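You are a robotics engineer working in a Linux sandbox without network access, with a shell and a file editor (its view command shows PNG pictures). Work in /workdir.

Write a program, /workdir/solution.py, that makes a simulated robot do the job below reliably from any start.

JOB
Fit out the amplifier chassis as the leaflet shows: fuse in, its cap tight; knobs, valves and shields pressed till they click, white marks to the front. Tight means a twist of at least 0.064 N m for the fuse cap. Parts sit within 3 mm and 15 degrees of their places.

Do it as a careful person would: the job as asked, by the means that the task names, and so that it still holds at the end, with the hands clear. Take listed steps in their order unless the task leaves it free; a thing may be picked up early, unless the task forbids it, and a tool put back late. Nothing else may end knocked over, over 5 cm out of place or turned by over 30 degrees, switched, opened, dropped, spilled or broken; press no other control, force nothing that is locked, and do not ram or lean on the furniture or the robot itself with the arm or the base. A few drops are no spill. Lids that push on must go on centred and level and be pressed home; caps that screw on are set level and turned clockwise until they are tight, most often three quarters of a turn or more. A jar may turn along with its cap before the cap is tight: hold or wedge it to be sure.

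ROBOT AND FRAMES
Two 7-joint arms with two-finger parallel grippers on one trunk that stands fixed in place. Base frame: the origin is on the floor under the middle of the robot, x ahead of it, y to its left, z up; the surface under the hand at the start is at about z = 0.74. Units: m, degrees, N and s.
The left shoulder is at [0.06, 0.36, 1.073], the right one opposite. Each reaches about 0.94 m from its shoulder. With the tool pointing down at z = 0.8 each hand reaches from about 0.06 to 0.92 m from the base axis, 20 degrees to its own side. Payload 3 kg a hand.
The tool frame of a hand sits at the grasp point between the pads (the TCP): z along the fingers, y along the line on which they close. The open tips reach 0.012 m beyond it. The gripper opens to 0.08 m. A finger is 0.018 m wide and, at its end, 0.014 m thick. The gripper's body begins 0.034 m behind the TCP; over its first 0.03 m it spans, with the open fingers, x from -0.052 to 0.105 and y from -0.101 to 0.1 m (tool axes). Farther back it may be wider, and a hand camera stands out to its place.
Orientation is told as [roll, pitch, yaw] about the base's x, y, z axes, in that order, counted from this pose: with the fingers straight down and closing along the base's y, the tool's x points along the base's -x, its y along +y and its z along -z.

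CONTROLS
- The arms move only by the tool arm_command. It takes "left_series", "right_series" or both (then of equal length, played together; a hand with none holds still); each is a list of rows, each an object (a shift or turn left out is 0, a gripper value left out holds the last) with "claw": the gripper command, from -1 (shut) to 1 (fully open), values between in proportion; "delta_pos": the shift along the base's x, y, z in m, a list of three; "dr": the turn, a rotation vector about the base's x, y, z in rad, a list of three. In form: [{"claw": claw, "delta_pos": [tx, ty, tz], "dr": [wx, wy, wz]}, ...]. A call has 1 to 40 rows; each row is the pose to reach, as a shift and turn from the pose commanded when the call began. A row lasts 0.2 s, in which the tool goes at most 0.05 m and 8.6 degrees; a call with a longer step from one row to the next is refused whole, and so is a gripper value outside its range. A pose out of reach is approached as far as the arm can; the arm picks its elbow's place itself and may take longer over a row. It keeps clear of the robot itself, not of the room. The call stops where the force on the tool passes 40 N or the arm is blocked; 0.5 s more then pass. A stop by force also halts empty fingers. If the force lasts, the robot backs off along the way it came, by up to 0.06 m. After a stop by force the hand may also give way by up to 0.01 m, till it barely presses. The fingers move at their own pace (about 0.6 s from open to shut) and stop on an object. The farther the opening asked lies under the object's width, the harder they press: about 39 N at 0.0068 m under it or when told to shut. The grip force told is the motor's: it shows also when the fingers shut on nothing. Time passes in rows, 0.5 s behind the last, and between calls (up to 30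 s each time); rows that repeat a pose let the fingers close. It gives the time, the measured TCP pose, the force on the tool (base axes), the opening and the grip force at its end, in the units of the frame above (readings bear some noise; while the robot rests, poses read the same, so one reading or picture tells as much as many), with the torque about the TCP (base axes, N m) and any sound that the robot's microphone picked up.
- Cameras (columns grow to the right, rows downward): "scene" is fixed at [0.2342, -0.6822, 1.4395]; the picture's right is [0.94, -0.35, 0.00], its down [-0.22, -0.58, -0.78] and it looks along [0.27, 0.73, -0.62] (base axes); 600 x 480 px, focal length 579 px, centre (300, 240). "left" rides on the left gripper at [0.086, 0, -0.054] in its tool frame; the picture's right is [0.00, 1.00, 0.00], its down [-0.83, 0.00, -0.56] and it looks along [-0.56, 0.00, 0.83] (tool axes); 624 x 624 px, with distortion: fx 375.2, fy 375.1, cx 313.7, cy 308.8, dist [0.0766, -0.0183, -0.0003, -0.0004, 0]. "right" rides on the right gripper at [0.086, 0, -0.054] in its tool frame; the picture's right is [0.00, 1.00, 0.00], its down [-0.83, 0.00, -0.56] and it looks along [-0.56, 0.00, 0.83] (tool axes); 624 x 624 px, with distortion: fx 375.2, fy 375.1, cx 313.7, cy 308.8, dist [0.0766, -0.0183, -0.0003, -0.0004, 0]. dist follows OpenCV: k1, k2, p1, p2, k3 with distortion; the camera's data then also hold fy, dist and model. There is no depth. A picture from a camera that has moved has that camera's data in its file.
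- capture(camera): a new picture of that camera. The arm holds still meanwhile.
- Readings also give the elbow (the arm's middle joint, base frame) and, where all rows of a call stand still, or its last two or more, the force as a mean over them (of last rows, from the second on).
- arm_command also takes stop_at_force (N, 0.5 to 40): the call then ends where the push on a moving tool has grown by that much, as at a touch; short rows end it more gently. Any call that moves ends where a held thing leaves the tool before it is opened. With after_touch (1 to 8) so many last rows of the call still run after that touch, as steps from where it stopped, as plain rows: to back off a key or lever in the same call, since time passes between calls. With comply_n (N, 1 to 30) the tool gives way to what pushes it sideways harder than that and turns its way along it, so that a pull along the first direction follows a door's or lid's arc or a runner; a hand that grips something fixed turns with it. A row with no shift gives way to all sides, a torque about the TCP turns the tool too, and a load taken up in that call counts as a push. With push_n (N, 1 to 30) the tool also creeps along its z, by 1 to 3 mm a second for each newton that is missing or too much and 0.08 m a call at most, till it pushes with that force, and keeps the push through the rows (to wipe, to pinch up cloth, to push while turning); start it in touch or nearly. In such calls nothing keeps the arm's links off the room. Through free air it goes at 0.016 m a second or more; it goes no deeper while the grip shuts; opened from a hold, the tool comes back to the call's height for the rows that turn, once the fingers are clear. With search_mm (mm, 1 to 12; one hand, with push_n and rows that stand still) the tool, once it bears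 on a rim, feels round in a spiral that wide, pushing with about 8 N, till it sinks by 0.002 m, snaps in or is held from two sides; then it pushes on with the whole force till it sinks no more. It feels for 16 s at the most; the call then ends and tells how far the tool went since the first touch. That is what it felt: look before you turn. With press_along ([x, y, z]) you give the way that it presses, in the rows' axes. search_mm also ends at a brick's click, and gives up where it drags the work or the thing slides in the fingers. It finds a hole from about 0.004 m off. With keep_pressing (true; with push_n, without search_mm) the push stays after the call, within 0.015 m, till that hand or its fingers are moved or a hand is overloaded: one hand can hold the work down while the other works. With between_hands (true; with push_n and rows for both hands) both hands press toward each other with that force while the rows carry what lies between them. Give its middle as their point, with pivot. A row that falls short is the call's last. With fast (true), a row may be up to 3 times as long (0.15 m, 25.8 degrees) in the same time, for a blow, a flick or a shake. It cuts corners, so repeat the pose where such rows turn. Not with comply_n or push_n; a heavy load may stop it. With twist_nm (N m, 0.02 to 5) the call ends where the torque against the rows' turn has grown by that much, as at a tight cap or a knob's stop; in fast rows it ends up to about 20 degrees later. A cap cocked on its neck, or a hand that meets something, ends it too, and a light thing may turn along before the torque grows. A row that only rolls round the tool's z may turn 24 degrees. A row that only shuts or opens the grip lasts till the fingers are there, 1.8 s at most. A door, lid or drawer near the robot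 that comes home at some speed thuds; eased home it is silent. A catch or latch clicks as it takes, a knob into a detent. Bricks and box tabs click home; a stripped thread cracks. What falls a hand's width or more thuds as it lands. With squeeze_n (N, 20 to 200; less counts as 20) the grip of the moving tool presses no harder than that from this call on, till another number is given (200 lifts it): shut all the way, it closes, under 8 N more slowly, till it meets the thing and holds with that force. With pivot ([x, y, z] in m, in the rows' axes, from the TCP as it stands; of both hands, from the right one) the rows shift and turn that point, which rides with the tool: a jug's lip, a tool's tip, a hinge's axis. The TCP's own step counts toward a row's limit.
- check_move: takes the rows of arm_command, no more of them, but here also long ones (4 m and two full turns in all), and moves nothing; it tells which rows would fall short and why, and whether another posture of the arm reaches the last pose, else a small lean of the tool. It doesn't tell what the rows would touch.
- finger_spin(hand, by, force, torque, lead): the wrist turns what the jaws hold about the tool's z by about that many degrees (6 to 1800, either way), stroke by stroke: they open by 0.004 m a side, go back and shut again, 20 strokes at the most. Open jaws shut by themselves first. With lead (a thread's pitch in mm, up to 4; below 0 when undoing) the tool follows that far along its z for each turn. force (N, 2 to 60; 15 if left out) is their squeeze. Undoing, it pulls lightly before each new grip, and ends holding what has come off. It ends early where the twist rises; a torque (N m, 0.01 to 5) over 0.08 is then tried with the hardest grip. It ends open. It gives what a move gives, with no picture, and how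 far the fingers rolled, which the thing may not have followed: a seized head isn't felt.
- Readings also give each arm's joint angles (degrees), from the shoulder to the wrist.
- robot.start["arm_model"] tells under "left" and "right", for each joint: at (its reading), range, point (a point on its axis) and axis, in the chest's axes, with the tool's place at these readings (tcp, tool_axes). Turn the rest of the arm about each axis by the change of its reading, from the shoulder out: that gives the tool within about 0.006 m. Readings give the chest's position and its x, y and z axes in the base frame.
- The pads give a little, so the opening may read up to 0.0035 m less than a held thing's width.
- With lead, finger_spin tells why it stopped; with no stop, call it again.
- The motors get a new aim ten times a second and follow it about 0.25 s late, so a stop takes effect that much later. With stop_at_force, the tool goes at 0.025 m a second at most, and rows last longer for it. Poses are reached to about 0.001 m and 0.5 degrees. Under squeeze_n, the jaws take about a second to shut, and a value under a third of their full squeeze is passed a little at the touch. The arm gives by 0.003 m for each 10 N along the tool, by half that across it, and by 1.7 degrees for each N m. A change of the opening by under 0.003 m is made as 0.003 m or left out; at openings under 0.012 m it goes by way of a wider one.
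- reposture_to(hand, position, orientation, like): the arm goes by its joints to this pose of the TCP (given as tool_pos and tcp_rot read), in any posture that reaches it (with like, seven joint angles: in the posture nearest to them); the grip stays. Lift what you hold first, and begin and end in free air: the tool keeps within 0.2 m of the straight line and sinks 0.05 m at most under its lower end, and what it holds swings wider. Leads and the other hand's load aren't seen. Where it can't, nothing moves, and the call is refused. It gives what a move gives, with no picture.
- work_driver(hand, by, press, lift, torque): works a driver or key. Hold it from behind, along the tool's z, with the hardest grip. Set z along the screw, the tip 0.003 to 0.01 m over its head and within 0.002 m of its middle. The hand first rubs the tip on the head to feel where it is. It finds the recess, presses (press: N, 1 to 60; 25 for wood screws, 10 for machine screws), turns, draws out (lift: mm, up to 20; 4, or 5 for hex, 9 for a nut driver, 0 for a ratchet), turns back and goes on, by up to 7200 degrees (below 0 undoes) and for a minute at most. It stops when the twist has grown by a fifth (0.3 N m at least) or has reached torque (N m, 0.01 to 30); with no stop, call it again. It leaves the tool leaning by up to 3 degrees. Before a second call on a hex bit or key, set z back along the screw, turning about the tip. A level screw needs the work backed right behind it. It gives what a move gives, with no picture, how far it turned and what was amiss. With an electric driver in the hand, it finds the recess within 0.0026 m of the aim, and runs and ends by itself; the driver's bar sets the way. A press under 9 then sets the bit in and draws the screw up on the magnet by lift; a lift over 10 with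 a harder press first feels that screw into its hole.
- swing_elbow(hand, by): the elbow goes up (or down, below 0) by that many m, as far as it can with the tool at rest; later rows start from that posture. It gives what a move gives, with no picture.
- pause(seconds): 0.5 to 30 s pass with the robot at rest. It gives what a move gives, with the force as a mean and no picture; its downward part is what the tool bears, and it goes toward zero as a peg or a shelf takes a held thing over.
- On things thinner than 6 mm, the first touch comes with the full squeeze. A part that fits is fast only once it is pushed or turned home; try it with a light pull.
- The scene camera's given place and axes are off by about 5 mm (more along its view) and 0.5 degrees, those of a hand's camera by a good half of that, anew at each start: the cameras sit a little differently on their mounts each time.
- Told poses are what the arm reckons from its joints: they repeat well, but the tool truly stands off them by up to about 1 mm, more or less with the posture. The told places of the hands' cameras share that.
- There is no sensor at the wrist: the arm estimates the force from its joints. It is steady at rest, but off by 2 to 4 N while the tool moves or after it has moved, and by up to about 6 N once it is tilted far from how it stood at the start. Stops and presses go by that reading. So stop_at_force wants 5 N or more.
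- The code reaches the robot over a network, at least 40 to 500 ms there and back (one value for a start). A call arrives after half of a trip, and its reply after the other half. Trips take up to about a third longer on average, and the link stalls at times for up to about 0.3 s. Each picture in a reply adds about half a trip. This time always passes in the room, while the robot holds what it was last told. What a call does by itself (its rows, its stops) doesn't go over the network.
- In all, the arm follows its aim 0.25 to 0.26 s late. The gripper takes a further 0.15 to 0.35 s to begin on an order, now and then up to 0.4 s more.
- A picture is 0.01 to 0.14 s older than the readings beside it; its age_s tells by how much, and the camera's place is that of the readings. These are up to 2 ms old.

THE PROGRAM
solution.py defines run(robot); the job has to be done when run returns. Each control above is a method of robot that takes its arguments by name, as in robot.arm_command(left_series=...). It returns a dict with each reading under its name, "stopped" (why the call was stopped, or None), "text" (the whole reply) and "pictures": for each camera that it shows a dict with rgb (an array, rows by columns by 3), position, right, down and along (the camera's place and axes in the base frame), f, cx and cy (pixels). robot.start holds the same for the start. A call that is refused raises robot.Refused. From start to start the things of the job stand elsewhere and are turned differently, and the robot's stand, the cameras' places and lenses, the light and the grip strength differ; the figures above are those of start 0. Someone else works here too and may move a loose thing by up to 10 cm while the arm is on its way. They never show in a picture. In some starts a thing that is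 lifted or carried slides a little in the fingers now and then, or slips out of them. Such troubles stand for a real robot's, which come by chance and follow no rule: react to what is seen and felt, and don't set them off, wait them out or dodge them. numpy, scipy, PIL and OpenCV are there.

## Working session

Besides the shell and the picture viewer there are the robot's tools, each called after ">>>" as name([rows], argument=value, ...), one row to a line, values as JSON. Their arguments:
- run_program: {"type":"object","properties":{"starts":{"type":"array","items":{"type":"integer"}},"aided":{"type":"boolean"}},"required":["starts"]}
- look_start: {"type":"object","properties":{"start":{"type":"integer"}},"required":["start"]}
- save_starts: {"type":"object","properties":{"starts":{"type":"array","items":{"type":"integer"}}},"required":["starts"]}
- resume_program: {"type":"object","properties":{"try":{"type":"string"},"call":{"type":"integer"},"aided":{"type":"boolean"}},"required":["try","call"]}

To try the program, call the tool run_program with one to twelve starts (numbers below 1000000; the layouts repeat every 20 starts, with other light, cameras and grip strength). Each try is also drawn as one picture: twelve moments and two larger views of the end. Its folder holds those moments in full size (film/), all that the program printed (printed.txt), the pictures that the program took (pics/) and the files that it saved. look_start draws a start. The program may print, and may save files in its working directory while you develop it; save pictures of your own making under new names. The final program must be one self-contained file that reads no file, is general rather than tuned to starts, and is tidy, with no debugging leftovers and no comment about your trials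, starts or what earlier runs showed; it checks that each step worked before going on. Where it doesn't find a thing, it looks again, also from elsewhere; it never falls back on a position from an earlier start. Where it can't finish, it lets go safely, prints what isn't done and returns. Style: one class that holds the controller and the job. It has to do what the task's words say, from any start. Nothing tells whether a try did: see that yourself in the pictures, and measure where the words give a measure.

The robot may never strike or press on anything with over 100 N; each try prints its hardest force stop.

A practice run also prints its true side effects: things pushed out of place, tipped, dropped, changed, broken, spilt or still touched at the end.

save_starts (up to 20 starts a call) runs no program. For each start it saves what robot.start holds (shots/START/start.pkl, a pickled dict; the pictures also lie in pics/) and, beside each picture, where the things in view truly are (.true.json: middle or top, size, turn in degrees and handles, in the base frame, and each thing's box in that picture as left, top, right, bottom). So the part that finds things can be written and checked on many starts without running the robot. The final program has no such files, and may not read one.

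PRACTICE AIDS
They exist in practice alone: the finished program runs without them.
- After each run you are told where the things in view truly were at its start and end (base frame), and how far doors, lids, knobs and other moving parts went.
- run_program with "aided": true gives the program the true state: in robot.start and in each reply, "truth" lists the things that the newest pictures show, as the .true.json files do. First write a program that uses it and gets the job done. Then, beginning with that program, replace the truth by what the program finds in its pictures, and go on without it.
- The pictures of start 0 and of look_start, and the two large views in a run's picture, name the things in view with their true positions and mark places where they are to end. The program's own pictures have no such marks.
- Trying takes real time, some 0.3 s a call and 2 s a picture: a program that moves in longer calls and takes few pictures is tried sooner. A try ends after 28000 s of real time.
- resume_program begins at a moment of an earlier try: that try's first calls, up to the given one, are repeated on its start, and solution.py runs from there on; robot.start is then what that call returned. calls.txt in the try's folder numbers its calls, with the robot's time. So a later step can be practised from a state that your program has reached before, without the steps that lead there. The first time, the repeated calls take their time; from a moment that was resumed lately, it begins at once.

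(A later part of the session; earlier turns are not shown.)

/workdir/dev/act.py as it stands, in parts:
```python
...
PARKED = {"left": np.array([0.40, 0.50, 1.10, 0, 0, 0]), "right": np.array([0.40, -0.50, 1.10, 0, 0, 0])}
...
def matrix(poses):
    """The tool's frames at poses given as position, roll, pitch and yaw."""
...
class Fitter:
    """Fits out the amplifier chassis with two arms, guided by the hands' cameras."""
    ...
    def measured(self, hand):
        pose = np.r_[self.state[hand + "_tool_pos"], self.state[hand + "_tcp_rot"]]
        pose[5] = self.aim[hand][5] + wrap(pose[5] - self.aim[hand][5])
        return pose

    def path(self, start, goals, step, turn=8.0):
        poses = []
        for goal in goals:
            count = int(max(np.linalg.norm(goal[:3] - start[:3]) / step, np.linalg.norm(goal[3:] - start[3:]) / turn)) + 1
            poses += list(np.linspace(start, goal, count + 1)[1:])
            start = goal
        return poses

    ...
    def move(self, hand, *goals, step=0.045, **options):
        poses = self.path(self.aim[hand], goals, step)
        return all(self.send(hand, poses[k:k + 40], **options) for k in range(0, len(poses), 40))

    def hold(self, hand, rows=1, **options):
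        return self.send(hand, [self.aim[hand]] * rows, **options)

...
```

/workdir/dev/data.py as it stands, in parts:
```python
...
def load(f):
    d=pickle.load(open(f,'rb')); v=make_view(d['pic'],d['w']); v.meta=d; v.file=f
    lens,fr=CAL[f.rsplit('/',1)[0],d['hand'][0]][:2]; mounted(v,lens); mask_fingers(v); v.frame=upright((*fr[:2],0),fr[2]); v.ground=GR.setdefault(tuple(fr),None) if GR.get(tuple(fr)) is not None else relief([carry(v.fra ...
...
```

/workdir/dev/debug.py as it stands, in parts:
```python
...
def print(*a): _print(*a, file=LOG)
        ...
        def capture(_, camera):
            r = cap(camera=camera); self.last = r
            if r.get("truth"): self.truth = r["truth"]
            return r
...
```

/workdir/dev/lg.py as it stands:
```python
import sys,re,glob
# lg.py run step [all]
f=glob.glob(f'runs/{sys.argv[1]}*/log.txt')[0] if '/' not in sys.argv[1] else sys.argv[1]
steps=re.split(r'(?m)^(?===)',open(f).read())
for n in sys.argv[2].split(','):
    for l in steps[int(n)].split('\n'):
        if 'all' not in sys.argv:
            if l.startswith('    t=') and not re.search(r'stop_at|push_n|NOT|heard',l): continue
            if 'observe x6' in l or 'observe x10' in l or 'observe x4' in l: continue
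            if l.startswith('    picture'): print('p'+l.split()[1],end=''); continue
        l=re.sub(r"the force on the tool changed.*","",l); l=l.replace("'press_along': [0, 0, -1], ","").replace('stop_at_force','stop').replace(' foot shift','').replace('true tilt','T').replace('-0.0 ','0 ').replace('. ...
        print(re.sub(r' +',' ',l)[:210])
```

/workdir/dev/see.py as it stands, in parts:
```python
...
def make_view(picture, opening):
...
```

```bash
cd /workdir && python dev/lg.py 014 2,3,4,6,7,9,10,11,12,13,14 | grep -E "^==|'stop': (6|30)|push_n|seated" | sed -e "s/\['the left tool went since the first touch//" -e "s/\['the right tool went since the first touch//" -e 's/\["stopped in row/[st/' | cut -c1-200; grep -h "first touch" runs/014_start144/log.txt | sed -e 's/.*search_mm/search/' | cut -c1-330
```

```text
== black knob (-0.055, 0.055)
 t=100.8 l n15 [584.5 -26.2 822.4 | 0 0 -24.2] err [0 -0.4 11.2 | 0.1 0.2 -0.1] F [1.0, -0.4, 0.9] Tz 0.17 w 0.0205 {'stop': 6} [st 12 (left hand): 
 t=102.4 l n5 [584.5 -26.6 833.6 | 0.1 0.2 -24.3] err [0.3 -0.1 -0.2 | 0.1 0 0.0] F [-1.9, 2.1, 9.0] Tz 0.17 w 0.0205 {'push_n': 10.0} 
 t=106 l n3 [584.8 -26.7 833.4 | 0.2 0.2 -24.3] err [-0.2 1.1 -9.4 | -0.9 -1.4 -0.1] F [1.1, -1.0, 2.2] Tz 0.09 w 0.0205 {'push_n': 10, 'search_mm': 5} : [-0.0004, 0.00
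 t=109.8 l n14 [584.6 -25.6 810.5 | -0.7 -1.2 -24.4] err [-0.4 0.2 12.3 | -0.1 -0.2 0.2] F [-8.3, 5.8, 24.7] Tz 0.2 w 0.0205 {'stop': 30} ['heard: snap'] NOT
 seated? 0.8 0.4 1.1
== black knob (-0.055, 0.0)
 t=177.3 l n15 [585.8 -81.3 821.2 | 0 0.4 34.6] err [0.7 -0.2 11.3 | -0.1 0.2 -0.2] F [-0.1, 0.8, -0.1] Tz 0.05 w 0.0211 {'stop': 6} [st 12 (left hand): 
 t=178.9 l n5 [586.5 -81.5 832.5 | -0.1 0.6 34.4] err [0 0 -0.1 | 0 0 0.0] F [-3.5, 3.5, 9.3] Tz 0.06 w 0.0211 {'push_n': 10.0} 
 t=181.6 l n3 [586.5 -81.5 832.4 | -0.1 0.6 34.4] err [-1.2 1.1 -9.7 | -1.2 -0.5 0.0] F [1.0, -0.5, 1.5] Tz -0.04 w 0.0211 {'push_n': 10, 'search_mm': 5} : [-0.001, 0.0
 t=185.3 l n14 [585.3 -80.4 809.6 | -1.3 0.1 34.4] err [0.4 0.1 11.3 | -0.1 0 0.0] F [-7.8, 6.3, 22.9] Tz -0.04 w 0.0211 {'stop': 30} ['heard: snap'] NOT
 seated? 0.97 0.5 0.0
== red knob (-0.055, -0.055)
 t=202.2 l n15 [585.3 -136.5 822.5 | 0 -0.1 0.6] err [0 -0.5 11.5 | 0 -0.3 -0.1] F [-0.3, -0.8, 0.5] Tz 0.16 w 0.0211 {'stop': 6} [st 12 (left hand): 
 t=203.8 l n5 [585.3 -137 834 | 0 -0.4 0.5] err [0 -0.1 0 | 0 0 0.0] F [-3.8, 2.5, 9.4] Tz 0.16 w 0.0208 {'push_n': 10.0} 
 t=206.6 l n3 [585.3 -137.1 834 | 0 -0.4 0.5] err [-0.9 1.2 -9.9 | -1 -0.4 0.1] F [-0.3, -0.9, 1.7] Tz 0.11 w 0.0211 {'push_n': 10, 'search_mm': 5} : [-0.0008, 0.0011, 
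 t=210.4 l n14 [584.4 -135.9 810.6 | -1 -0.8 0.6] err [0.4 0 12.2 | -0.2 -0.2 0.0] F [-7.5, 7.2, 21.5] Tz 0.04 w 0.0211 {'stop': 30} ['heard: snap'] NOT
 seated? 1.06 0.4 1.0
== small valve (-0.006, 0.0)
 t=257.8 l n12 [632.4 -81.4 848 | 0 -2.8 -12.9] err [0.6 -0.4 0.3 | 0 -0.1 -0.1] F [1.3, -0.8, 2.8] Tz 0.05 w 0.0198 {'stop': 6} 
 t=261.4 l n13 [632.4 -81.4 835.8 | 0 -2.8 -12.9] err [1.2 -0.4 11.9 | 0.2 -0.3 0.0] F [-2.8, 5.1, 23.3] Tz 0.08 w 0.0198 {'stop': 30} NOT
 seated? 0.89 -0.4 3.1
== small valve (-0.006, 0.055)
 t=279.7 l n12 [634.9 -26.4 849.3 | 0 0.5 38.3] err [0.4 0.1 5 | 0.1 0 -0.1] F [0.2, 0.0, -0.9] Tz 0.01 w 0.0198 {'stop': 6} [st 12 (left hand): 
 t=281.3 l n5 [635.3 -26.3 854.3 | 0.1 0.5 38.2] err [0.1 -0.1 0 | 0.1 0 0.0] F [-4.1, 2.9, 10.2] Tz 0 w 0.0198 {'push_n': 10.0} 
 t=287.3 l n3 [635.4 -26.4 854.3 | 0.2 0.5 38.2] err [-2.8 1.9 -3.7 | -2.8 -0.9 0.1] F [1.2, -0.8, 0.4] Tz -0.08 w 0.0198 {'push_n': 10, 'search_mm': 5} : [-0.0028, 0.0
 t=291.1 l n14 [632.6 -24.5 837.4 | -2.6 -0.4 38.3] err [1.3 -1.1 11.3 | 0.1 0 0.0] F [-1.1, 1.8, 20.7] Tz -0.14 w 0.0198 {'stop': 30} ['heard: snap'] NOT
 seated? 0.94 -0.6 1.3
== shield (-0.006, 0.0)
 t=355.4 l n36 [633.4 -81.8 855.8 | 0 0.1 0.0] err [0.1 0 1.1 | 0 -0.1 -0.1] F [-0.9, -0.8, 2.2] Tz -0.03 w 0.0284 {'stop': 6} 
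 t=358.8 l n14 [633.4 -81.8 842.6 | 0 0.1 0.0] err [1.4 0.3 11.6 | -0.1 -0.5 0.0] F [-3.3, 3.7, 19.2] Tz 0 w 0.0284 {'stop': 30} ['heard: snap'] NOT
 seated? 0.49 0.4 0.0
== shield (-0.006, 0.055)
 t=383.7 l n36 [634.1 -26.9 856.4 | 0 0 -40.0] err [0.9 -0.2 1.2 | 0.1 0 0.0] F [0.2, 0.0, 0.7] Tz 0.09 w 0.0284 {'stop': 6} 
 t=387.1 l n14 [634.1 -26.9 843.2 | 0 0 -40.0] err [1.8 -0.6 11.1 | 0.2 -0.4 0.0] F [-2.6, 4.5, 18.2] Tz 0.04 w 0.0284 {'stop': 30} ['heard: snap'] NOT
 seated? 0.4 0.1 0.0
== shield (-0.006, 0.11)
 t=411.8 l n36 [634.4 28.2 856.5 | 0 -0.1 40.0] err [0.6 0 0.8 | 0 0.1 0.2] F [0.9, -0.3, -0.8] Tz 0.09 w 0.0284 {'stop': 6} 
 t=415 l n13 [634.4 28.2 843.7 | 0 -0.1 40.0] err [1.1 0.4 10.5 | -0.1 -0.1 0.2] F [-6.6, 6.0, 19.8] Tz 0.06 w 0.0287 {'stop': 30} ['heard: snap'] NOT
 seated? 0.49 0 0.0
== rectifier (0.048, -0.052)
 t=439.2 r n14 [688.6 -132.3 873.2 | 0 -0.7 71.9] err [0.2 -0.2 1 | 0.1 -0.1 0.3] F [-0.2, -2.3, 0.8] Tz -0.06 w 0.0261 {'stop': 6} [st 14 (right hand): 
 t=442.7 r n13 [688.8 -132.5 861.7 | 0.1 -0.8 72.2] err [1.1 0.6 11.9 | 0 -0.1 0.0] F [-5.6, -4.4, 22.0] Tz -0.15 w 0.0261 {'stop': 30} NOT
 seated? 0.55 0.6 7.5
== power valve (0.048, 0.058)
 t=463.2 r n14 [688.7 -21.7 889.6 | 0 0.6 0.8] err [-0.3 0.7 2.8 | -0.4 0.1 -0.2] F [1.0, -0.5, 1.1] Tz 0 w 0.029 {'stop': 6} [st 14 (right hand): 
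 t=467.2 r n15 [688.4 -21 878.2 | -0.4 0.7 0.6] err [0.9 -0.4 12.7 | 0.3 -0.3 0.0] F [-8.0, -5.8, 23.4] Tz -0.14 w 0.029 {'stop': 30} ['heard: snap'] NOT
 seated? 0.93 -0.3 0.7
== power valve (0.048, 0.003)
 t=487.2 r n14 [687.8 -75.9 890.1 | 0 0 -49.1] err [0 0.1 1.4 | 0.1 -0.3 0.2] F [0.2, 0.1, 1.2] Tz -0.02 w 0.0287 {'stop': 6} [st 14 (right hand): 
 t=491.4 r n14 [687.8 -75.8 878.2 | 0.1 -0.3 -48.9] err [0.1 -0.1 12.1 | 0.1 -0.1 0.0] F [-3.8, 0.2, 2.5] Tz -0.07 w 0.0287 {'stop': 30} ['heard: snap', "stopped in row 14 (right hand): 
 seated? 1.03 0.2 1.4
search': 5} ['the left tool went since the first touch: [-0.0005, 0.0005, -0.0095]', 'stopped in row 3 (left hand): it sank and bears again, or is held from two sides; the commanded pose is now the measured one'] NOT
search': 5} ['the left tool went since the first touch: [-0.0004, 0.0012, -0.0094]', 'stopped in row 3 (left hand): it sank and bears again, or is held from two sides; the commanded pose is now the measured one'] NOT
search': 5} ['the left tool went since the first touch: [-0.001, 0.0009, -0.0099]', 'stopped in row 3 (left hand): it sank and bears again, or is held from two sides; the commanded pose is now the measured one'] NOT
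search': 5} ['the left tool went since the first touch: [-0.0008, 0.0011, -0.01]', 'stopped in row 3 (left hand): it sank and bears again, or is held from two sides; the commanded pose is now the measured one'] NOT
search': 5} ['the left tool went since the first touch: [-0.0028, 0.0017, -0.0037]', 'stopped in row 3 (left hand): it sank and bears again, or is held from two sides; the commanded pose is now the measured one'] NOT
search': 5} ['the left tool went since the first touch: [0.0016, -0.0005, -0.0051]'] NOT
```

```bash
cd /workdir && sed -n 228,306p dev/aided1.py
```

```text
        return rel

    def fit(self, n, name, place):
        k = KINDS[name]
        print("==", n, name, place)
        free = [p for p in self.parts() if p.name == name and p.foot < 0.79 and p.tilt < 10]
        if not free: return print("  skip")
        seat = self.chassis() + place
        part = min(free, key=lambda p: p.centre[0] * (name != "black knob") - p.centre[1] * (name == "black knob"))
        for attempt in range(3):
            part = [p for p in self.parts() if p.t is part.t][0]
            plan = self.plan(part, seat)
            if not plan: return print("  NO PLAN")
            hand, take, put = plan
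            self.travel(hand, take + (0, 0, 0.05, 0, 0, 0), opening=2 * k.radius + 0.012)
            self.snap(hand, f"{n:02d}a")
            if np.linalg.norm(part.t["centre"] - part.centre) < 0.002: break
        self.move(hand, take, step=0.02)
        self.held = part.t
        self.hold(hand, opening=0.0)
        self.snap(hand, f"{n:02d}c")
        r0 = self.inhand(hand, part, "shut")
        high = take.copy(); high[2] = 0.905 + k.grip if n > 12 else 0.875 + k.grip
        self.move(hand, high, step=0.03)
        self.inhand(hand, part, "lifted")
        over = put.copy(); over[2] = high[2]
        self.move(hand, over, step=0.04)
        self.inhand(hand, part, "over")
        put[2] = k.rim + k.grip + 0.015
        self.move(hand, put, step=0.02)
        self.snap(hand, f"{n:02d}d")
        r1 = self.inhand(hand, part, "hover")
        if np.linalg.norm(r1 - r0) > 0.0018: print("   !! SLID", np.round((r1 - r0) * 1000, 1))
        if self.state[hand + "_gripper_width"] < 0.002 or np.linalg.norm(r1 - r0) > 0.03:
            print("   !! LOST"); self.held = None; self.snap("scene"); return
        a = self.rng.uniform(0, 6.28)
        off = OFFSET * np.array([np.cos(a), np.sin(a)])
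        put[:2] += self.chassis() + place - part.t["centre"][:2] + off if np.linalg.norm(r1 - r0) > 0.0018 else off
        print("   offset", np.round(off * 1000, 1))
        if OFFSET or np.linalg.norm(r1 - r0) > 0.0018: self.move(hand, put)
        down = put.copy(); down[2] = k.home + k.grip + (0 if name == "fuse" else -0.002)
        self.move(hand, down, step=0.002, stop_at_force=6)
        self.inhand(hand, part, "touch")
        grip = k.grip + (r1 - r0)[2] * (np.linalg.norm(r1 - r0) > 0.0018)
        depth = lambda: k.rim + grip - self.measured(hand)[2]
        force = {"fuse": 8, "fuse cap": 8}.get(name, 28)
        if depth() < 0.0035:
            self.hold(hand, 5, push_n=min(force, 12), press_along=[0, 0, -1])
            print("   depth after nudge", round(depth() * 1000, 1))
        if depth() < 0.0035:
            self.hold(hand, 3, push_n=force, search_mm=5, press_along=[0, 0, -1])
            self.inhand(hand, part, "searched")
        if force > 10 and "snap" not in self.state["text"]:
            self.hold(hand, 8, push_n=force, press_along=[0, 0, -1])
            self.inhand(hand, part, "pushed")
        self.aim[hand] = self.measured(hand)
        self.hold(hand, opening=2 * k.radius + 0.007)
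        self.aim[hand] = self.measured(hand)
        self.move(hand, self.aim[hand] + (0, 0, 0.04, 0, 0, 0), step=0.02)
        self.snap(hand, f"{n:02d}f")
        print("   RESULT", name, np.round((part.t["centre"][:2] - self.chassis() - place) * 1000), part.t["yaw"], part.t["tilt"], round((part.t["foot_top_z"][0] - k.home) * 1000))
        self.held = None

    def run(self):
        self.c0 = self.chassis()
        for hand in SHOULDER:
            self.move(hand, np.r_[self.c0 + (-0.1, 0.2 if hand == "left" else -0.2), 1.08, 0, 0, 0])
            self.snap(hand)
        for k, (hand, y) in enumerate((("left", 0.24), ("right", -0.24), ("right", 0))):
            self.clear_for(hand)
            self.move(hand, np.r_[self.c0 + (-0.0, y), 1.02, 0, 20, 0] if self.c0[0] < 0.6 else np.r_[self.c0 + (-0.08, y), 1.02, 0, 0, 0])
            self.snap(hand, f"survey{k}")
        for n, (name, place) in enumerate(STEPS):
            self.fit(n, name, np.array(place))
        for hand in SHOULDER: self.clear_for(hand)


OFFSET = 0.0
```

```bash
cd /workdir && python dev/lg.py 014 6,12 all | grep -vE "observe|unreach" | cut -c1-260; grep -c snap runs/014_start144/log.txt; sed -n 1,12p runs/014_start144/calls.txt | cut -c1-200; grep -c snap runs/014_start144/calls.txt
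```

```text
== small valve (-0.006, 0.0)
 plan 13.7s small valve rel [-130.4 225.2 777.1] tilt 0.4 mark -180 | err [-0.8 -2. -1.9] T 0 mark -180 left cost 0.4 standing final True [509.2 142.9 795.4 | 0 0 -10.0] -> [633.5 -82.2 848 | 0 0 -10.1]
 t=246.5 l n8 [509.2 142.9 895.4 | 0 0 -10.0] err [0.7 -0.3 0.1 | 0.1 -0.2 0.0] F [0.9, -0.8, 0.4] Tz 0.03 w 0.034 0.0341 
 picture 47 drift [-1.11 -1.22 -0.51]
 t=247.8 l n2 [509.8 142.9 830.4 | 0 0 -10.0] err [0.3 -0.9 -0.1 | 0.1 -0.1 0.0] F [-0.6, -1.6, -0.4] Tz -0.04 w 0.034 
 picture 48 drift [-0.75 -0.39 -0.89]
 t=250.3 l n5 [511 143.4 796.3 | 0 0 -10.0] err [-0.2 -0.7 -0.4 | 0.2 -0.1 0.0] F [0.1, -0.1, 0.5] Tz -0.03 w 0.034 {'stop': 10} 
 t=251.5 l n1 [511 143.4 796.3 | 0 0 -10.0] err [-0.2 -0.7 -0.4 | 0.2 -0.1 0.0] F [0.3, -0.3, 0.5] Tz -0.03 w 0.0198 0 
 picture 49 drift [-0.83 -0.77 -0.66]
 t=254.3 l n9 [633.1 -81.2 869.2 | 0 -1.9 -12.2] err [0 -1.3 -0.3 | 0.2 -0.3 0.0] F [-0.6, -0.6, 0.4] Tz 0.05 w 0.0198 
 picture 50 drift [-0.59 -0.72 -0.79]
 ticks 6 shift [-0.25 -0.22] yaw -0.06 
 track q 0.88 [ 0.53 0. -0.28] lean -1.9->-2.8 spin -0.7 small valve rel [ -5.5 -1. 850.6] tilt 0.9 mark -179 | err [ 0.7 -2.4 -1.4] T 2 mark 179
 t=257.8 l n12 [632.4 -81.4 848 | 0 -2.8 -12.9] err [0.6 -0.4 0.3 | 0 -0.1 -0.1] F [1.3, -0.8, 2.8] Tz 0.05 w 0.0198 {'stop': 6} 
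 picture 51 drift [-0.94 -0.64 -0.64]
 ticks 7 shift [-0.13 0.08] yaw -0.02 
 track q 0.92 [-0.21 0. 0.22] lean -2.8->-2.9 spin -0.8 small valve rel [ -5.4 -0.2 830. ] tilt 0.4 mark -179 | err [ 0.8 -1.6 -2. ] T 3 mark 178
 t=261.4 l n13 [632.4 -81.4 835.8 | 0 -2.8 -12.9] err [1.2 -0.4 11.9 | 0.2 -0.3 0.0] F [-2.8, 5.1, 23.3] Tz 0.08 w 0.0198 {'stop': 30} NOT
 t=263.9 l n1 [633.6 -81.8 847.7 | 0.2 -3.1 -12.9] err [0.7 0.4 -1.2 | -0.3 0 0.0] F [0.5, -1.9, 1.6] Tz 0.03 w 0.0281 0.0281 ['heard: snap'] 
 t=264.9 l n2 [633.6 -81.8 887.7 | 0.2 -3.1 -12.9] err [-2 -0.3 -12.3 | -0.3 0 0.0] F [1.6, -0.1, 0.2] Tz -0.01 w 0.0281 NOT
 t=265.8 l n1 [633.6 -81.8 887.7 | 0.2 -3.1 -12.9] err [0.7 0.1 0.3 | 0.1 -0.1 0.0] F [1.2, -2.0, -0.6] Tz 0.03 w 0.0281 
 picture 52 drift [-1.32 -0.93 -0.7 ]
 ticks 7 shift [-0.03 -0.08] yaw -0.08 
 seated? 0.89 -0.4 3.1

== rectifier (0.048, -0.052)
 plan 1.0s rectifier rel [-124.5 -225.3 791.4] tilt 1.2 mark 150 | err [ 0.1 0.4 -0.6] T 0 mark 145 right cost 0.8 standing final True [515.6 -307.3 820.9 | 0 0 40.0] -> [687.7 -134.5 874 | 0 -1.2 70.4]
 t=423.2 l n15 [400 500 1100 | 0 0 0.0] err [0.2 -0.1 0.8 | 0 0 0.0] F [0.6, -1.6, 0.5] Tz 0.07 w 0.0366 
 t=425.4 r n8 [515.6 -307.3 920.9 | 0 0 40.0] err [0.4 0 -0.7 | -0.1 0 0.1] F [-1.4, -0.2, 2.8] Tz -0.07 w 0.0399 0.0398 
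 picture 80 drift [-0.78 1.05 0.53]
 t=426.8 r n2 [515.6 -307.3 855.9 | 0 0 40.0] err [-0.2 0 0.1 | 0 0 0.1] F [0.7, 0.2, 0.9] Tz 0.1 w 0.0399 
 picture 81 drift [-0.25 0.97 -0.12]
 t=429.4 r n5 [515.8 -308.3 820.9 | 0 0 40.0] err [0.3 0.1 -0.3 | 0 0 0.1] F [-0.5, -0.3, 0.8] Tz -0.14 w 0.0399 {'stop': 10} 
 t=430.6 r n1 [515.8 -308.3 820.9 | 0 0 40.0] err [0.3 0.5 -0.3 | 0 0 0.1] F [-0.2, -0.2, 0.0] Tz -0.17 w 0.0261 0 
 picture 82 drift [-0.32 0.58 0.43]
 t=433.8 r n11 [688 -135.5 898.8 | 0 -0.9 74.0] err [1.2 0.3 -0.2 | 0.1 0 0.1] F [-0.4, -0.5, 0.3] Tz -0.05 w 0.0261 
 picture 83 drift [-1.07 0.85 -0.1 ]
 ticks 6 shift [-0.08 2.58] yaw 0.06 
 track q 0.66 [-0.3 0. -0.08] lean -0.9->-0.6 spin -0.1 rectifier rel [ 48.2 -54.1 868.9] tilt 0.6 mark -180 | err [-0.1 2. -1.1] T 1 mark 179
 t=435.1 r n1 [688.8 -133 899.2 | 0 -0.6 74.0] err [0.6 -0.3 0 | 0.1 -0.2 0.0] F [0.2, -2.5, -0.1] Tz -0.14 w 0.0261 
 picture 84 drift [-0.51 0.83 0.79]
 ticks 6 shift [0.31 0.63] yaw 0.15 
 track q 0.65 [ 0.12 0. -0.14] lean -0.6->-0.7 spin -2.2 rectifier rel [ 48.5 -53. 870.5] tilt 0.4 mark -178 | err [-0.3 1.9 -0.5] T 1 mark 179
 t=439.2 r n14 [688.6 -132.3 873.2 | 0 -0.7 71.9] err [0.2 -0.2 1 | 0.1 -0.1 0.3] F [-0.2, -2.3, 0.8] Tz -0.06 w 0.0261 {'stop': 6} ["stopped in row 14 (right hand): 
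 picture 85 drift [-0.44 0.32 0.29]
 ticks 5 shift [ 0. -0.54] yaw 0.12 
 track q 0.43 [-0.07 0. 0.07] lean -0.7->-0.6 spin 2.1 rectifier rel [ 48.1 -52.2 845. ] tilt 0.7 mark 178 | err [-0.8 1.2 -1. ] T 1 mark 177
 t=442.7 r n13 [688.8 -132.5 861.7 | 0.1 -0.8 72.2] err [1.1 0.6 11.9 | 0 -0.1 0.0] F [-5.6, -4.4, 22.0] Tz -0.15 w 0.0261 {'stop': 30} NOT
 t=444.7 r n1 [689.9 -131.9 873.6 | 0.1 -0.9 72.2] err [-0.3 0.1 0.4 | -0.1 0.1 0.0] F [-0.5, -2.6, 0.4] Tz 0.05 w 0.034 0.0338 
 t=445.7 r n2 [689.9 -131.9 913.6 | 0.1 -0.9 72.2] err [-1.1 -0.7 -12.1 | 0 0.1 0.0] F [2.4, -0.8, -1.5] Tz -0.06 w 0.034 NOT
 t=446.5 r n1 [689.9 -131.9 913.6 | 0.1 -0.9 72.2] err [-0.2 0.5 -0.2 | -0.1 0.1 0.0] F [0.0, -1.1, -1.4] Tz -0.12 w 0.034 
 picture 86 drift [-0.65 0.51 0.37]
 ticks 7 shift [-0.09 0.35] yaw 0.10 
 seated? 0.55 0.6 7.5

12
1 3.0 s arm_command
2 4.6 s arm_command
3 4.7 s capture
4 6.4 s arm_command
5 6.5 s capture
6 8.3 s arm_command
7 8.4 s capture
8 12.2 s arm_command
9 12.2 s capture
10 16.1 s arm_command
11 16.2 s capture
12 20.4 s arm_command
0
```

```bash
cd /workdir && for d in runs/013_start1{20,26,29,33}; do ls $d | head -5 | tr '\n' ' '; echo; done; grep -hE "==|snap|RESULT" runs/013_start120/printed.txt runs/013_start120/log.txt 2>/dev/null | cut -c1-220 | head -60
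```

```text
Al0.pkl Al1.pkl Al2.pkl Ar0.pkl Ar1.pkl 
Al0.pkl Al1.pkl Al2.pkl Ar0.pkl Ar1.pkl 
Al0.pkl Al1.pkl Al2.pkl Ar0.pkl Ar1.pkl 
Al0.pkl Al1.pkl Al2.pkl Ar0.pkl Ar1.pkl 
```

```bash
cd /workdir && python - <<'E'
import pickle,glob
for n in (51,52,85,86,96):
    try: d=pickle.load(open(f'runs/014_start144/v{n:03d}.pkl','rb'))
    except Exception as e: print(e); continue
    for t in d['truth']:
        if ('rect' in t['name'] or 'small' in t['name'] or 'power' in t['name']) and t['centre'][2]>0.81: print(n,{k:v for k,v in t.items() if k not in('box','size')})
E
ls runs/014_start144 | tail -5; for r in 002 003 004 005 006 007 008 009 010 011; do echo $r $(cat runs/${r}_*/printed.txt runs/${r}_*/log.txt 2>/dev/null | grep -c snap); done
```

```text
51 {'name': 'small valve', 'centre': [0.633, -0.081, 0.832], 'yaw': -92.0, 'tilt': 3, 'foot_top_z': [0.804, 0.859]}
52 {'name': 'small valve', 'centre': [0.634, -0.08, 0.83], 'yaw': -92.0, 'tilt': 0, 'foot_top_z': [0.803, 0.857]}
85 {'name': 'small valve', 'centre': [0.634, -0.081, 0.83], 'yaw': -92.0, 'tilt': 0, 'foot_top_z': [0.803, 0.857]}
85 {'name': 'small valve', 'centre': [0.634, -0.026, 0.83], 'yaw': -90.0, 'tilt': 0, 'foot_top_z': [0.803, 0.857]}
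85 {'name': 'small valve', 'centre': [0.634, 0.029, 0.83], 'yaw': -92.0, 'tilt': 0, 'foot_top_z': [0.803, 0.857]}
85 {'name': 'rectifier valve', 'centre': [0.689, -0.133, 0.846], 'yaw': -93.0, 'tilt': 1, 'foot_top_z': [0.804, 0.888]}
86 {'name': 'small valve', 'centre': [0.634, -0.081, 0.83], 'yaw': -92.0, 'tilt': 0, 'foot_top_z': [0.803, 0.857]}
86 {'name': 'small valve', 'centre': [0.634, -0.026, 0.83], 'yaw': -90.0, 'tilt': 0, 'foot_top_z': [0.803, 0.857]}
86 {'name': 'small valve', 'centre': [0.635, 0.029, 0.83], 'yaw': -92.0, 'tilt': 0, 'foot_top_z': [0.803, 0.857]}
86 {'name': 'rectifier valve', 'centre': [0.689, -0.133, 0.846], 'yaw': -94.0, 'tilt': 0, 'foot_top_z': [0.804, 0.887]}
96 {'name': 'small valve', 'centre': [0.635, -0.081, 0.83], 'yaw': -92.0, 'tilt': 0, 'foot_top_z': [0.803, 0.857]}
96 {'name': 'small valve', 'centre': [0.635, -0.026, 0.83], 'yaw': -90.0, 'tilt': 0, 'foot_top_z': [0.803, 0.857]}
96 {'name': 'small valve', 'centre': [0.635, 0.029, 0.83], 'yaw': -92.0, 'tilt': 0, 'foot_top_z': [0.803, 0.857]}
96 {'name': 'power valve', 'centre': [0.689, -0.078, 0.878], 'yaw': -89.0, 'tilt': 0, 'foot_top_z': [0.829, 0.928]}
96 {'name': 'power valve', 'centre': [0.689, -0.023, 0.853], 'yaw': -89.0, 'tilt': 0, 'foot_top_z': [0.803, 0.902]}
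96 {'name': 'rectifier valve', 'centre': [0.689, -0.133, 0.846], 'yaw': -94.0, 'tilt': 0, 'foot_top_z': [0.804, 0.887]}
v094.pkl
v095.pkl
v096.pkl
v097.pkl
v098.pkl
002 0
003 0
004 0
005 0
006 1
007 0
008 0
009 0
010 5
011 9
```

```bash
cd /workdir && grep -nE " (79\.1|106\.0|257\.8|355\.4|439\.2|463\.2|487\.2) s" runs/014_start144/calls.txt; cp solution.py dev/sol_014.py
cat > solution.py <<'E'
import numpy as np
def run(robot):
    hand = "right"
    st = robot.start
    print(st[hand + "_tool_pos"], st[hand + "_wrist_force"])
    for k in range(16):
        st = robot.arm_command(**{hand + "_series": [{"delta_pos": [0, 0, -0.0012 if k else -0.005]}] * 2})
        t = [t for t in st.get("truth", []) if "rect" in t["name"]]
        print(k, st[hand + "_tool_pos"], st[hand + "_wrist_force"], [l for l in st["text"].split("\n") if "heard" in l or "stopped" in l], t and t[0]["foot_top_z"])
        if "snap" in st["text"] or st["stopped"]: break
E
```

```text
44:44 79.1 s arm_command
63:63 106.0 s arm_command
158:158 257.8 s arm_command
213:213 355.4 s arm_command
264:264 439.2 s arm_command
281:281 463.2 s arm_command
282:282 463.2 s capture
298:298 487.2 s arm_command
```

>>> resume_program(try="014_start144", call=264, aided=true)

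```text
start 144: the program ran to its end; ended at 447 s after 8 calls; force stops 0; side effects: chassis big2 is still touched; picture: runs/015_start144/film.png
truly, at the start (base frame, m): long fuse middle [0.515, -0.385, 0.765], turned -90.0 degrees; black pointer knob middle [0.5, 0.01, 0.757], turned -90.0 degrees; black pointer knob middle [0.5, -0.16, 0.757], turned -55.0 degrees; black pointer knob middle [0.5, -0.047, 0.757], turned -120.0 degrees; red pointer knob middle [0.5, -0.104, 0.757], turned -80.0 degrees; small valve middle [0.51, 0.145, 0.779], turned -90.0 degrees; valve shield middle [0.51, 0.22, 0.779], turned -90.0 degrees; small valve middle [0.57, 0.145, 0.779], turned -120.0 degrees; valve shield middle [0.57, 0.22, 0.779], turned -90.0 degrees; small valve middle [0.63, 0.145, 0.779], turned -75.0 degrees; valve shield middle [0.63, 0.22, 0.779], turned -90.0 degrees; power valve middle [0.655, -0.308, 0.8], turned -70.0 degrees; power valve middle [0.585, -0.308, 0.8], turned -90.0 degrees; rectifier valve middle [0.515, -0.308, 0.792], turned -125.0 degrees; fuse cap middle [0.497, -0.229, 0.761], turned 34.0 degrees; amplifier chassis middle [0.64, -0.08, 0.806], turned -90.0 degrees
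truly, at the end (base frame, m): long fuse middle [0.515, -0.385, 0.765], turned -90.0 degrees; black pointer knob middle [0.586, 0.029, 0.813], turned -94.0 degrees; black pointer knob middle [0.586, -0.026, 0.813], turned -92.0 degrees; black pointer knob middle [0.586, -0.081, 0.813], turned -90.0 degrees; red pointer knob middle [0.586, -0.136, 0.813], turned -90.0 degrees; valve shield middle [0.635, -0.081, 0.832], turned -90.0 degrees; small valve middle [0.635, -0.026, 0.83], turned -90.0 degrees; valve shield middle [0.635, -0.026, 0.832], turned -130.0 degrees; small valve middle [0.635, 0.029, 0.83], turned -92.0 degrees; valve shield middle [0.635, 0.029, 0.832], turned -50.0 degrees; power valve middle [0.655, -0.308, 0.8], turned -70.0 degrees; power valve middle [0.585, -0.308, 0.8], turned -90.0 degrees; rectifier valve middle [0.689, -0.133, 0.845], turned -94.0 degrees; fuse cap middle [0.497, -0.229, 0.761], turned 34.0 degrees; amplifier chassis middle [0.641, -0.081, 0.806], turned -90.0 degrees; brown parts board middle [0.6, -0.08, 0.752], turned -90.0 degrees
[0.689, -0.1325, 0.8741] [-0.2, -2.3, 0.8]
0 [0.6892, -0.1323, 0.8738] [-2.5, -3.3, 9.7] [] [0.804, 0.887]
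1 [0.6893, -0.1322, 0.8738] [-3.5, -3.4, 11.9] [] [0.804, 0.887]
2 [0.6895, -0.132, 0.8737] [-4.2, -3.8, 14.0] [] [0.804, 0.887]
3 [0.6897, -0.1319, 0.8737] [-4.8, -4.0, 15.7] [] [0.804, 0.887]
4 [0.6896, -0.1319, 0.8737] [-4.6, -3.1, 17.1] [] [0.804, 0.887]
5 [0.6896, -0.1318, 0.8736] [-4.1, -3.9, 20.3] [] [0.804, 0.887]
6 [0.69, -0.1317, 0.8735] [-5.4, -3.7, 22.1] [] [0.804, 0.887]
7 [0.6891, -0.1316, 0.8724] [-8.6, -5.6, 23.3] ['heard: snap'] [0.803, 0.886]
```

```bash
cd /workdir && python - <<'E'
import pickle,glob,sys
sys.path.insert(0,'dev')
d=pickle.load(open('runs/013_start120/Al0.pkl','rb')); print(d.keys(), d['pic'].keys())
E
ls runs/014_start144/pics | head -5; cat runs/014_start144/pics/$(ls runs/014_start144/pics | grep json | sed -n 20p) | head -c 1500; grep -n "drift" dev/*.py | grep -v "^dev/\(core\|act\|sol_\)" | head
```

```text
dict_keys(['pic', 'pose', 'truth', 'w', 'hand']) dict_keys(['position', 'right', 'down', 'along', 'f', 'cx', 'cy', 'fy', 'dist', 'model', 'age_s', 'rgb'])
000_left.json
000_left.png
000_right.json
000_right.png
000_scene.json
{"position": [0.5, 0.0844, 0.8815], "right": [0.5521, 0.8337, -0.0022], "down": [0.4744, -0.3119, 0.8232], "along": [0.6856, -0.4555, -0.5678], "f": 375.2, "cx": 313.7, "cy": 308.8, "fy": 375.1, "dist": [0.0766, -0.0183, -0.0003, -0.0004, 0], "model": "radial", "age_s": 0.038}dev/debug.py:49:    print(f"    picture {self.shots} drift {self.drift[:3] * 1000}")
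```

```bash
cd /workdir && cat > dev/x1.py <<'E'

np.set_printoptions(precision=2, suppress=True, linewidth=170)
def run(robot):
    me = Fitter(robot); hand = "left"
    me.move("right", PARKED["right"])
    rng = np.random.default_rng(1)
    base = np.array([0.56, 0.05, 0.98, 0, 0, 0.])
    for k in range(14):
        goal = base + rng.uniform(-1, 1, 6) * (0.06, 0.1, 0.03, 0, 10, 70) if k % 3 == 0 else me.aim[hand] + rng.uniform(-1, 1, 6) * (0.001, 0.001, 0.003, 0, 0, 0)
        me.move(hand, goal)
        a = me.measured(hand) - goal
        r = robot.capture(camera=hand)
        keys = [k for k in r if k not in ("pictures",)]
        if k == 0: print(keys, r["text"], list(me.state["pictures"]))
        v = make_view(r["pictures"][hand], 0.08)
        d = v.tool[:3, 3] - goal[:3]
        b = np.r_[r[hand + "_tool_pos"], r[hand + "_tcp_rot"]] - goal if hand + "_tool_pos" in r else 0 * a
        me.hold(hand, 2)
        c = me.measured(hand) - goal
        r = robot.capture(camera=hand); v = make_view(r["pictures"][hand], 0.08)
        e = v.tool[:3, 3] - me.measured(hand)[:3]
        rot = Rotation.from_matrix(matrix(me.measured(hand))[:3,:3].T @ v.tool[:3,:3]).as_rotvec(degrees=True)
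        print(k, "move", a[:3] * 1000, a[3:], "cap", b[:3] * 1000, "cam", d * 1000, "| later", c[:3] * 1000, "cam-tool (tool axes)", e @ v.tool[:3, :3] * 1000, rot)
E
cat dev/see.py dev/act.py dev/x1.py > solution.py
```

```text
(no output)
```

>>> run_program(starts=[144], aided=true)

```text
start 144: the program ran to its end; ended at 37 s after 57 calls; force stops 0; side effects: none; picture: runs/016_start144/film.png
truly, at the start (base frame, m): long fuse middle [0.515, -0.385, 0.765], turned -90.0 degrees; black pointer knob middle [0.5, 0.01, 0.757], turned -90.0 degrees; black pointer knob middle [0.5, -0.16, 0.757], turned -55.0 degrees; black pointer knob middle [0.5, -0.047, 0.757], turned -120.0 degrees; red pointer knob middle [0.5, -0.104, 0.757], turned -80.0 degrees; small valve middle [0.51, 0.145, 0.779], turned -90.0 degrees; valve shield middle [0.51, 0.22, 0.779], turned -90.0 degrees; small valve middle [0.57, 0.145, 0.779], turned -120.0 degrees; valve shield middle [0.57, 0.22, 0.779], turned -90.0 degrees; small valve middle [0.63, 0.145, 0.779], turned -75.0 degrees; valve shield middle [0.63, 0.22, 0.779], turned -90.0 degrees; power valve middle [0.655, -0.308, 0.8], turned -70.0 degrees; power valve middle [0.585, -0.308, 0.8], turned -90.0 degrees; rectifier valve middle [0.515, -0.308, 0.792], turned -125.0 degrees; fuse cap middle [0.497, -0.229, 0.761], turned 34.0 degrees; amplifier chassis middle [0.64, -0.08, 0.806], turned -90.0 degrees
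truly, at the end (base frame, m): long fuse middle [0.515, -0.385, 0.765], turned -90.0 degrees; black pointer knob middle [0.5, 0.01, 0.757], turned -90.0 degrees; black pointer knob middle [0.5, -0.16, 0.757], turned -55.0 degrees; black pointer knob middle [0.5, -0.047, 0.757], turned -120.0 degrees; red pointer knob middle [0.5, -0.104, 0.757], turned -80.0 degrees; small valve middle [0.51, 0.145, 0.779], turned -90.0 degrees; valve shield middle [0.51, 0.22, 0.779], turned -90.0 degrees; small valve middle [0.57, 0.145, 0.779], turned -120.0 degrees; valve shield middle [0.57, 0.22, 0.779], turned -90.0 degrees; small valve middle [0.63, 0.145, 0.779], turned -75.0 degrees; valve shield middle [0.63, 0.22, 0.779], turned -90.0 degrees; power valve middle [0.655, -0.308, 0.8], turned -70.0 degrees; power valve middle [0.585, -0.308, 0.8], turned -90.0 degrees; rectifier valve middle [0.515, -0.308, 0.792], turned -125.0 degrees; fuse cap middle [0.497, -0.229, 0.761], turned 34.0 degrees; amplifier chassis middle [0.64, -0.08, 0.806], turned -90.0 degrees
['stopped', 'text', 'taken', 'truth'] taken []
0 move [0.18 0.41 0.85] [ 0.3   0.06 -0.07] cap [0. 0. 0.] cam [-1.3  -1.07 -0.04] | later [-0.22  0.01  0.85] cam-tool (tool axes) [ 0.76 -1.19  0.65] [ 0.07  0.14 -0.01]
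1 move [0.43 0.29 0.65] [ 0.2   0.16 -0.07] cap [0. 0. 0.] cam [-0.5  -0.26 -0.16] | later [0.33 0.29 0.65] cam-tool (tool axes) [ 0.82 -0.83  0.64] [ 0.04  0.14 -0.03]
2 move [-0.23  0.41  0.63] [ 0.2   0.16 -0.07] cap [-0.  0.  0.] cam [-1.18 -0.37 -0.1 ] | later [-0.13  0.31  0.73] cam-tool (tool axes) [ 0.84 -0.85  0.68] [ 0.06  0.17 -0.02]
3 move [ 0.09  1.14 -0.02] [ 0.  -0.1  0.1] cap [ 0.  0. -0.] cam [-0.87 -0.64 -0.28] | later [-0.21  0.34  0.48] cam-tool (tool axes) [1.09 0.5  0.83] [-0.04  0.22 -0.01]
4 move [0.36 0.29 0.33] [ 0.  -0.1 -0. ] cap [0. 0. 0.] cam [-0.61 -0.64 -0.51] | later [0.36 0.19 0.23] cam-tool (tool axes) [1.21 0.75 0.74] [-0.05  0.23  0.01]
5 move [-0.47 -0.04  0.39] [ 0.  -0.1 -0. ] cap [-0. -0.  0.] cam [-1.11 -0.88 -0.15] | later [-0.47  0.06  0.39] cam-tool (tool axes) [1.12 0.23 0.65] [-0.05  0.23  0.02]
6 move [ 0.05 -0.22  0.34] [-0.2   0.27 -0.07] cap [ 0. -0.  0.] cam [-1.23 -0.77 -0.75] | later [-0.05  0.18 -0.06] cam-tool (tool axes) [1.44 0.16 0.62] [0.   0.21 0.05]
7 move [-0.34  0.56  0.3 ] [-0.1   0.17  0.13] cap [-0.  0.  0.] cam [-1.14 -0.32 -0.31] | later [-0.44  0.66  0.  ] cam-tool (tool axes) [ 1.17 -0.09  0.69] [-0.01  0.19  0.03]
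8 move [ 0.27 -0.38  0.  ] [-0.1   0.17  0.13] cap [ 0. -0.  0.] cam [-0.4  -0.87 -0.5 ] | later [ 0.17 -0.38 -0.2 ] cam-tool (tool axes) [0.71 0.13 0.54] [0.   0.18 0.04]
9 move [ 0.44 -0.31  0.09] [ 0.2   0.27 -0.17] cap [ 0. -0.  0.] cam [-0.84 -0.82 -0.97] | later [ 0.34 -0.11  0.19] cam-tool (tool axes) [ 0.95 -0.63  0.92] [0.02 0.12 0.04]
10 move [0.19 0.08 0.21] [0.1  0.27 0.13] cap [0. 0. 0.] cam [-0.82 -0.76 -0.47] | later [0.29 0.08 0.11] cam-tool (tool axes) [ 0.98 -0.81  0.73] [0.01 0.14 0.04]
11 move [-0.34  0.4  -0.22] [0.1  0.27 0.13] cap [-0.  0. -0.] cam [-1.15 -0.38 -0.8 ] | later [-0.24  0.3  -0.22] cam-tool (tool axes) [ 0.68 -0.72  0.69] [0.03 0.13 0.05]
12 move [-0.77 -0.24  0.03] [0.2  0.03 0.23] cap [-0. -0.  0.] cam [-1.46 -0.97 -0.71] | later [-0.67 -0.14  0.03] cam-tool (tool axes) [1.02 0.4  0.88] [-0.02  0.17 -0.06]
13 move [-0.82 -0.01  0.27] [0.2  0.03 0.03] cap [-0. -0.  0.] cam [-1.85 -1.02 -0.66] | later [-0.82 -0.11  0.27] cam-tool (tool axes) [1.33 0.34 1.01] [-0.05  0.18 -0.05]
```

```bash
cd /workdir && for r in 010 011; do echo RUN $r; cat runs/${r}_*/printed.txt | grep -E "^==|offset|first touch|RESULT|depth|touch|searched" | sed -e 's/.*first touch/ ft/' | cut -c1-150 | head -75; done
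```

```text
RUN 010
===== red
===== long fuse
===== cap
===== small
===== shield
===== rect
===== power
RUN 011
== 0 black knob [-0.055  0.11 ]
   offset [-1.3 -1.5]
   in hand touch: [0.6 0.4 8.9] spin 136 tilt 0 foot 0.816
 ft: [0.0002, 0.0005, -0.0113]', 'heard: snap', 'stopped in row 3 (right hand): it sank and bears again, or is held from two sides; the commanded pose
   in hand searched: [ 0.5 -0.   7.4] spin 136 tilt 0 foot 0.804
   RESULT black knob [ 0. -0.] -89.0 0 0
== 1 black knob [-0.055  0.055]
   offset [-0.2  2. ]
   in hand touch: [-0.6 -0.5  8.3] spin 0 tilt 1 foot 0.815
 ft: [-0.0001, -0.0008, -0.0116]', 'heard: snap', 'stopped in row 3 (left hand): it sank and bears again, or is held from two sides; the commanded pos
   in hand searched: [-0.3  0.1  6.7] spin 0 tilt 0 foot 0.804
   RESULT black knob [ 0. -0.] -90.0 0 0
== 2 black knob [-0.055  0.   ]
   offset [1.9 0.5]
   in hand touch: [ 0.8 -0.7  8.9] spin -65 tilt 0 foot 0.816
 ft: [-0.001, -0.0006, -0.0151]', 'heard: snap', 'stopped in row 3 (left hand): it sank and bears again, or is held from two sides; the commanded pose
   in hand searched: [ 0.9 -0.2  5.2] spin -70 tilt 0 foot 0.804
   RESULT black knob [0. 0.] -94.0 0 0
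== 3 red knob [-0.055 -0.055]
   offset [2.  0.2]
   in hand touch: [-0.  -0.4  8.3] spin -90 tilt 0 foot 0.816
 ft: [-0.0022, 0.0006, -0.013]', 'heard: snap', 'stopped in row 3 (left hand): it sank and bears again, or is held from two sides; the commanded pose 
   in hand searched: [ 0.2 -0.   6.3] spin -90 tilt 0 foot 0.804
   RESULT red knob [ 0. -0.] -90.0 0 0
== 4 fuse [-0.006 -0.075]
== 5 fuse cap [-0.006 -0.075]
   offset [ 0.8 -1.8]
   in hand touch: [ 0.9 -0.4  9.2] spin -114 tilt 0 foot 0.821
 ft: [-0.0014, 0.0017, -0.0049]', 'stopped in row 3 (right hand): it sank and bears again, or is held from two sides; the commanded pose is now the me
   in hand searched: [ 0.4 -0.1  9.1] spin -113 tilt 0 foot 0.816
   RESULT fuse cap [-0. -0.] -113.0 0 0
== 6 small valve [-0.006  0.   ]
   offset [ 1.7 -1. ]
   in hand touch: [-0.4  0.2 18.7] spin -90 tilt 0 foot 0.809
 ft: [-0.0015, 0.001, -0.0065]', 'heard: snap', 'stopped in row 3 (left hand): it sank and bears again, or is held from two sides; the commanded pose 
   in hand searched: [-0.1  0.1 18.3] spin -90 tilt 0 foot 0.803
   RESULT small valve [-0.  0.] -90.0 0 0
== 7 small valve [-0.006  0.055]
   offset [-1.6 -1.2]
   in hand touch: [-1.4  0.3 18. ] spin -120 tilt 1 foot 0.808
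 ft: [-0.0029, -0.0006, -0.0012]']
   in hand searched: [-2.1 -0.2 17.1] spin -122 tilt 6 foot 0.803
   RESULT small valve [-2. -1.] -93.0 6 0
== 8 small valve [-0.006  0.11 ]
   offset [-0.3 -2. ]
   in hand touch: [ 0.5  0.3 17.9] spin -65 tilt 1 foot 0.808
 ft: [0.0008, 0.0015, -0.0016]', 'heard: snap', 'stopped in row 3 (left hand): it sank and bears again, or is held from two sides; the commanded pose 
   in hand searched: [ 0.8 -0.2 17. ] spin -64 tilt 1 foot 0.803
   RESULT small valve [-0. -0.] -89.0 1 0
== 9 shield [-0.006  0.   ]
   offset [-1.9 -0.5]
   in hand touch: [-0.5  0.3 22.5] spin -90 tilt 2 foot 0.802
 ft: [0.0013, 0.0003, -0.0002]']
   in hand searched: [ 1.1 -0.8 21.9] spin -89 tilt 2 foot 0.802
   RESULT shield [-1.  0.] -120.0 2 1
== 10 shield [-0.006  0.055]
   offset [ 1.8 -0.8]
   in hand touch: [ 0.5 -0.2 22.5] spin -90 tilt 0 foot 0.81
 ft: [-0.0023, 0.0016, -0.0095]', 'heard: snap', 'stopped in row 3 (left hand): it sank and bears again, or is held from two sides; the commanded pose
   in hand searched: [-0.2  0.2 22. ] spin -91 tilt 0 foot 0.801
   RESULT shield [-0. -0.] -51.0 0 0
== 11 shield [-0.006  0.11 ]
   offset [ 0.8 -1.8]
   in hand touch: [ 0.2 -0.3 23.5] spin -90 tilt 0 foot 0.81
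 ft: [-0.0012, 0.0017, -0.0095]', 'heard: snap', 'stopped in row 3 (left hand): it sank and bears again, or is held from two sides; the commanded pose
   in hand searched: [ 0.9  0.1 21.8] spin -90 tilt 0 foot 0.801
   RESULT shield [-0. -0.] -120.0 0 0
== 12 rectifier [ 0.048 -0.052]
   offset [2. 0.]
   in hand touch: [ 0.3 -0.1 29. ] spin -155 tilt 0 foot 0.812
 ft: [-0.0009, -0.0001, -0.0088]', 'heard: snap', 'stopped in row 3 (right hand): it sank and bears again, or is held from two sides; the commanded po
   in hand searched: [ 0.4 -0.1 28.6] spin -155 tilt 0 foot 0.803
   RESULT rectifier [ 0. -0.] -90.0 0 0
== 13 power valve [0.048 0.058]
   offset [ 1.2 -1.6]
```

```bash
cd /workdir && cat > solution.py <<'E'
import numpy as np
def run(robot):
    st = robot.start
    hand = min(("left", "right"), key=lambda h: st[h + "_tool_pos"][2])
    def go(n=2, claw=None, dz=0, rz=0, **o):
        rows = [{"delta_pos": [0, 0, dz * min(1, (k + 1) / max(n - 1, 1))], "dr": [0, 0, np.radians(rz) * min(1, (k + 1) / max(n - 1, 1))]} for k in range(n)]
        if claw is not None: rows = [dict(r, claw=claw) for r in rows]
        return robot.arm_command(**{hand + "_series": rows}, **o)
    def show(tag, st, pic=False):
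        s = ""
        if pic:
            p = np.array(st[hand + "_tool_pos"]); t = min(robot.capture(camera=hand)["truth"], key=lambda t: np.linalg.norm(np.array(t["centre"]) - p)); s = (t["name"], t["centre"], t["yaw"], t["tilt"], t["foot_top_z"])
        print(tag, st[hand + "_tool_pos"], st[hand + "_wrist_force"], st[hand + "_wrist_torque"][2], [l[:60] for l in st["text"].split("\n") if "heard" in l or "stopped" in l], s)
    last = None
    for k in range(18):
        prev, st = st, go(dz=-0.001 if k else -0.003)
        if "snap" in st["text"] or st["stopped"]: break
    show("before", prev); show("snap", st, True)
    st = go(dz=0.002 + 0.0009 * k); show("relax", st)
    st = go(5, rz=20); show("turn", st, True)
    st = go(5, rz=-20); show("back", st, True)
    st = go(12, dz=0.016); show("pull", st, True)
E
```

```text
(no output)
```

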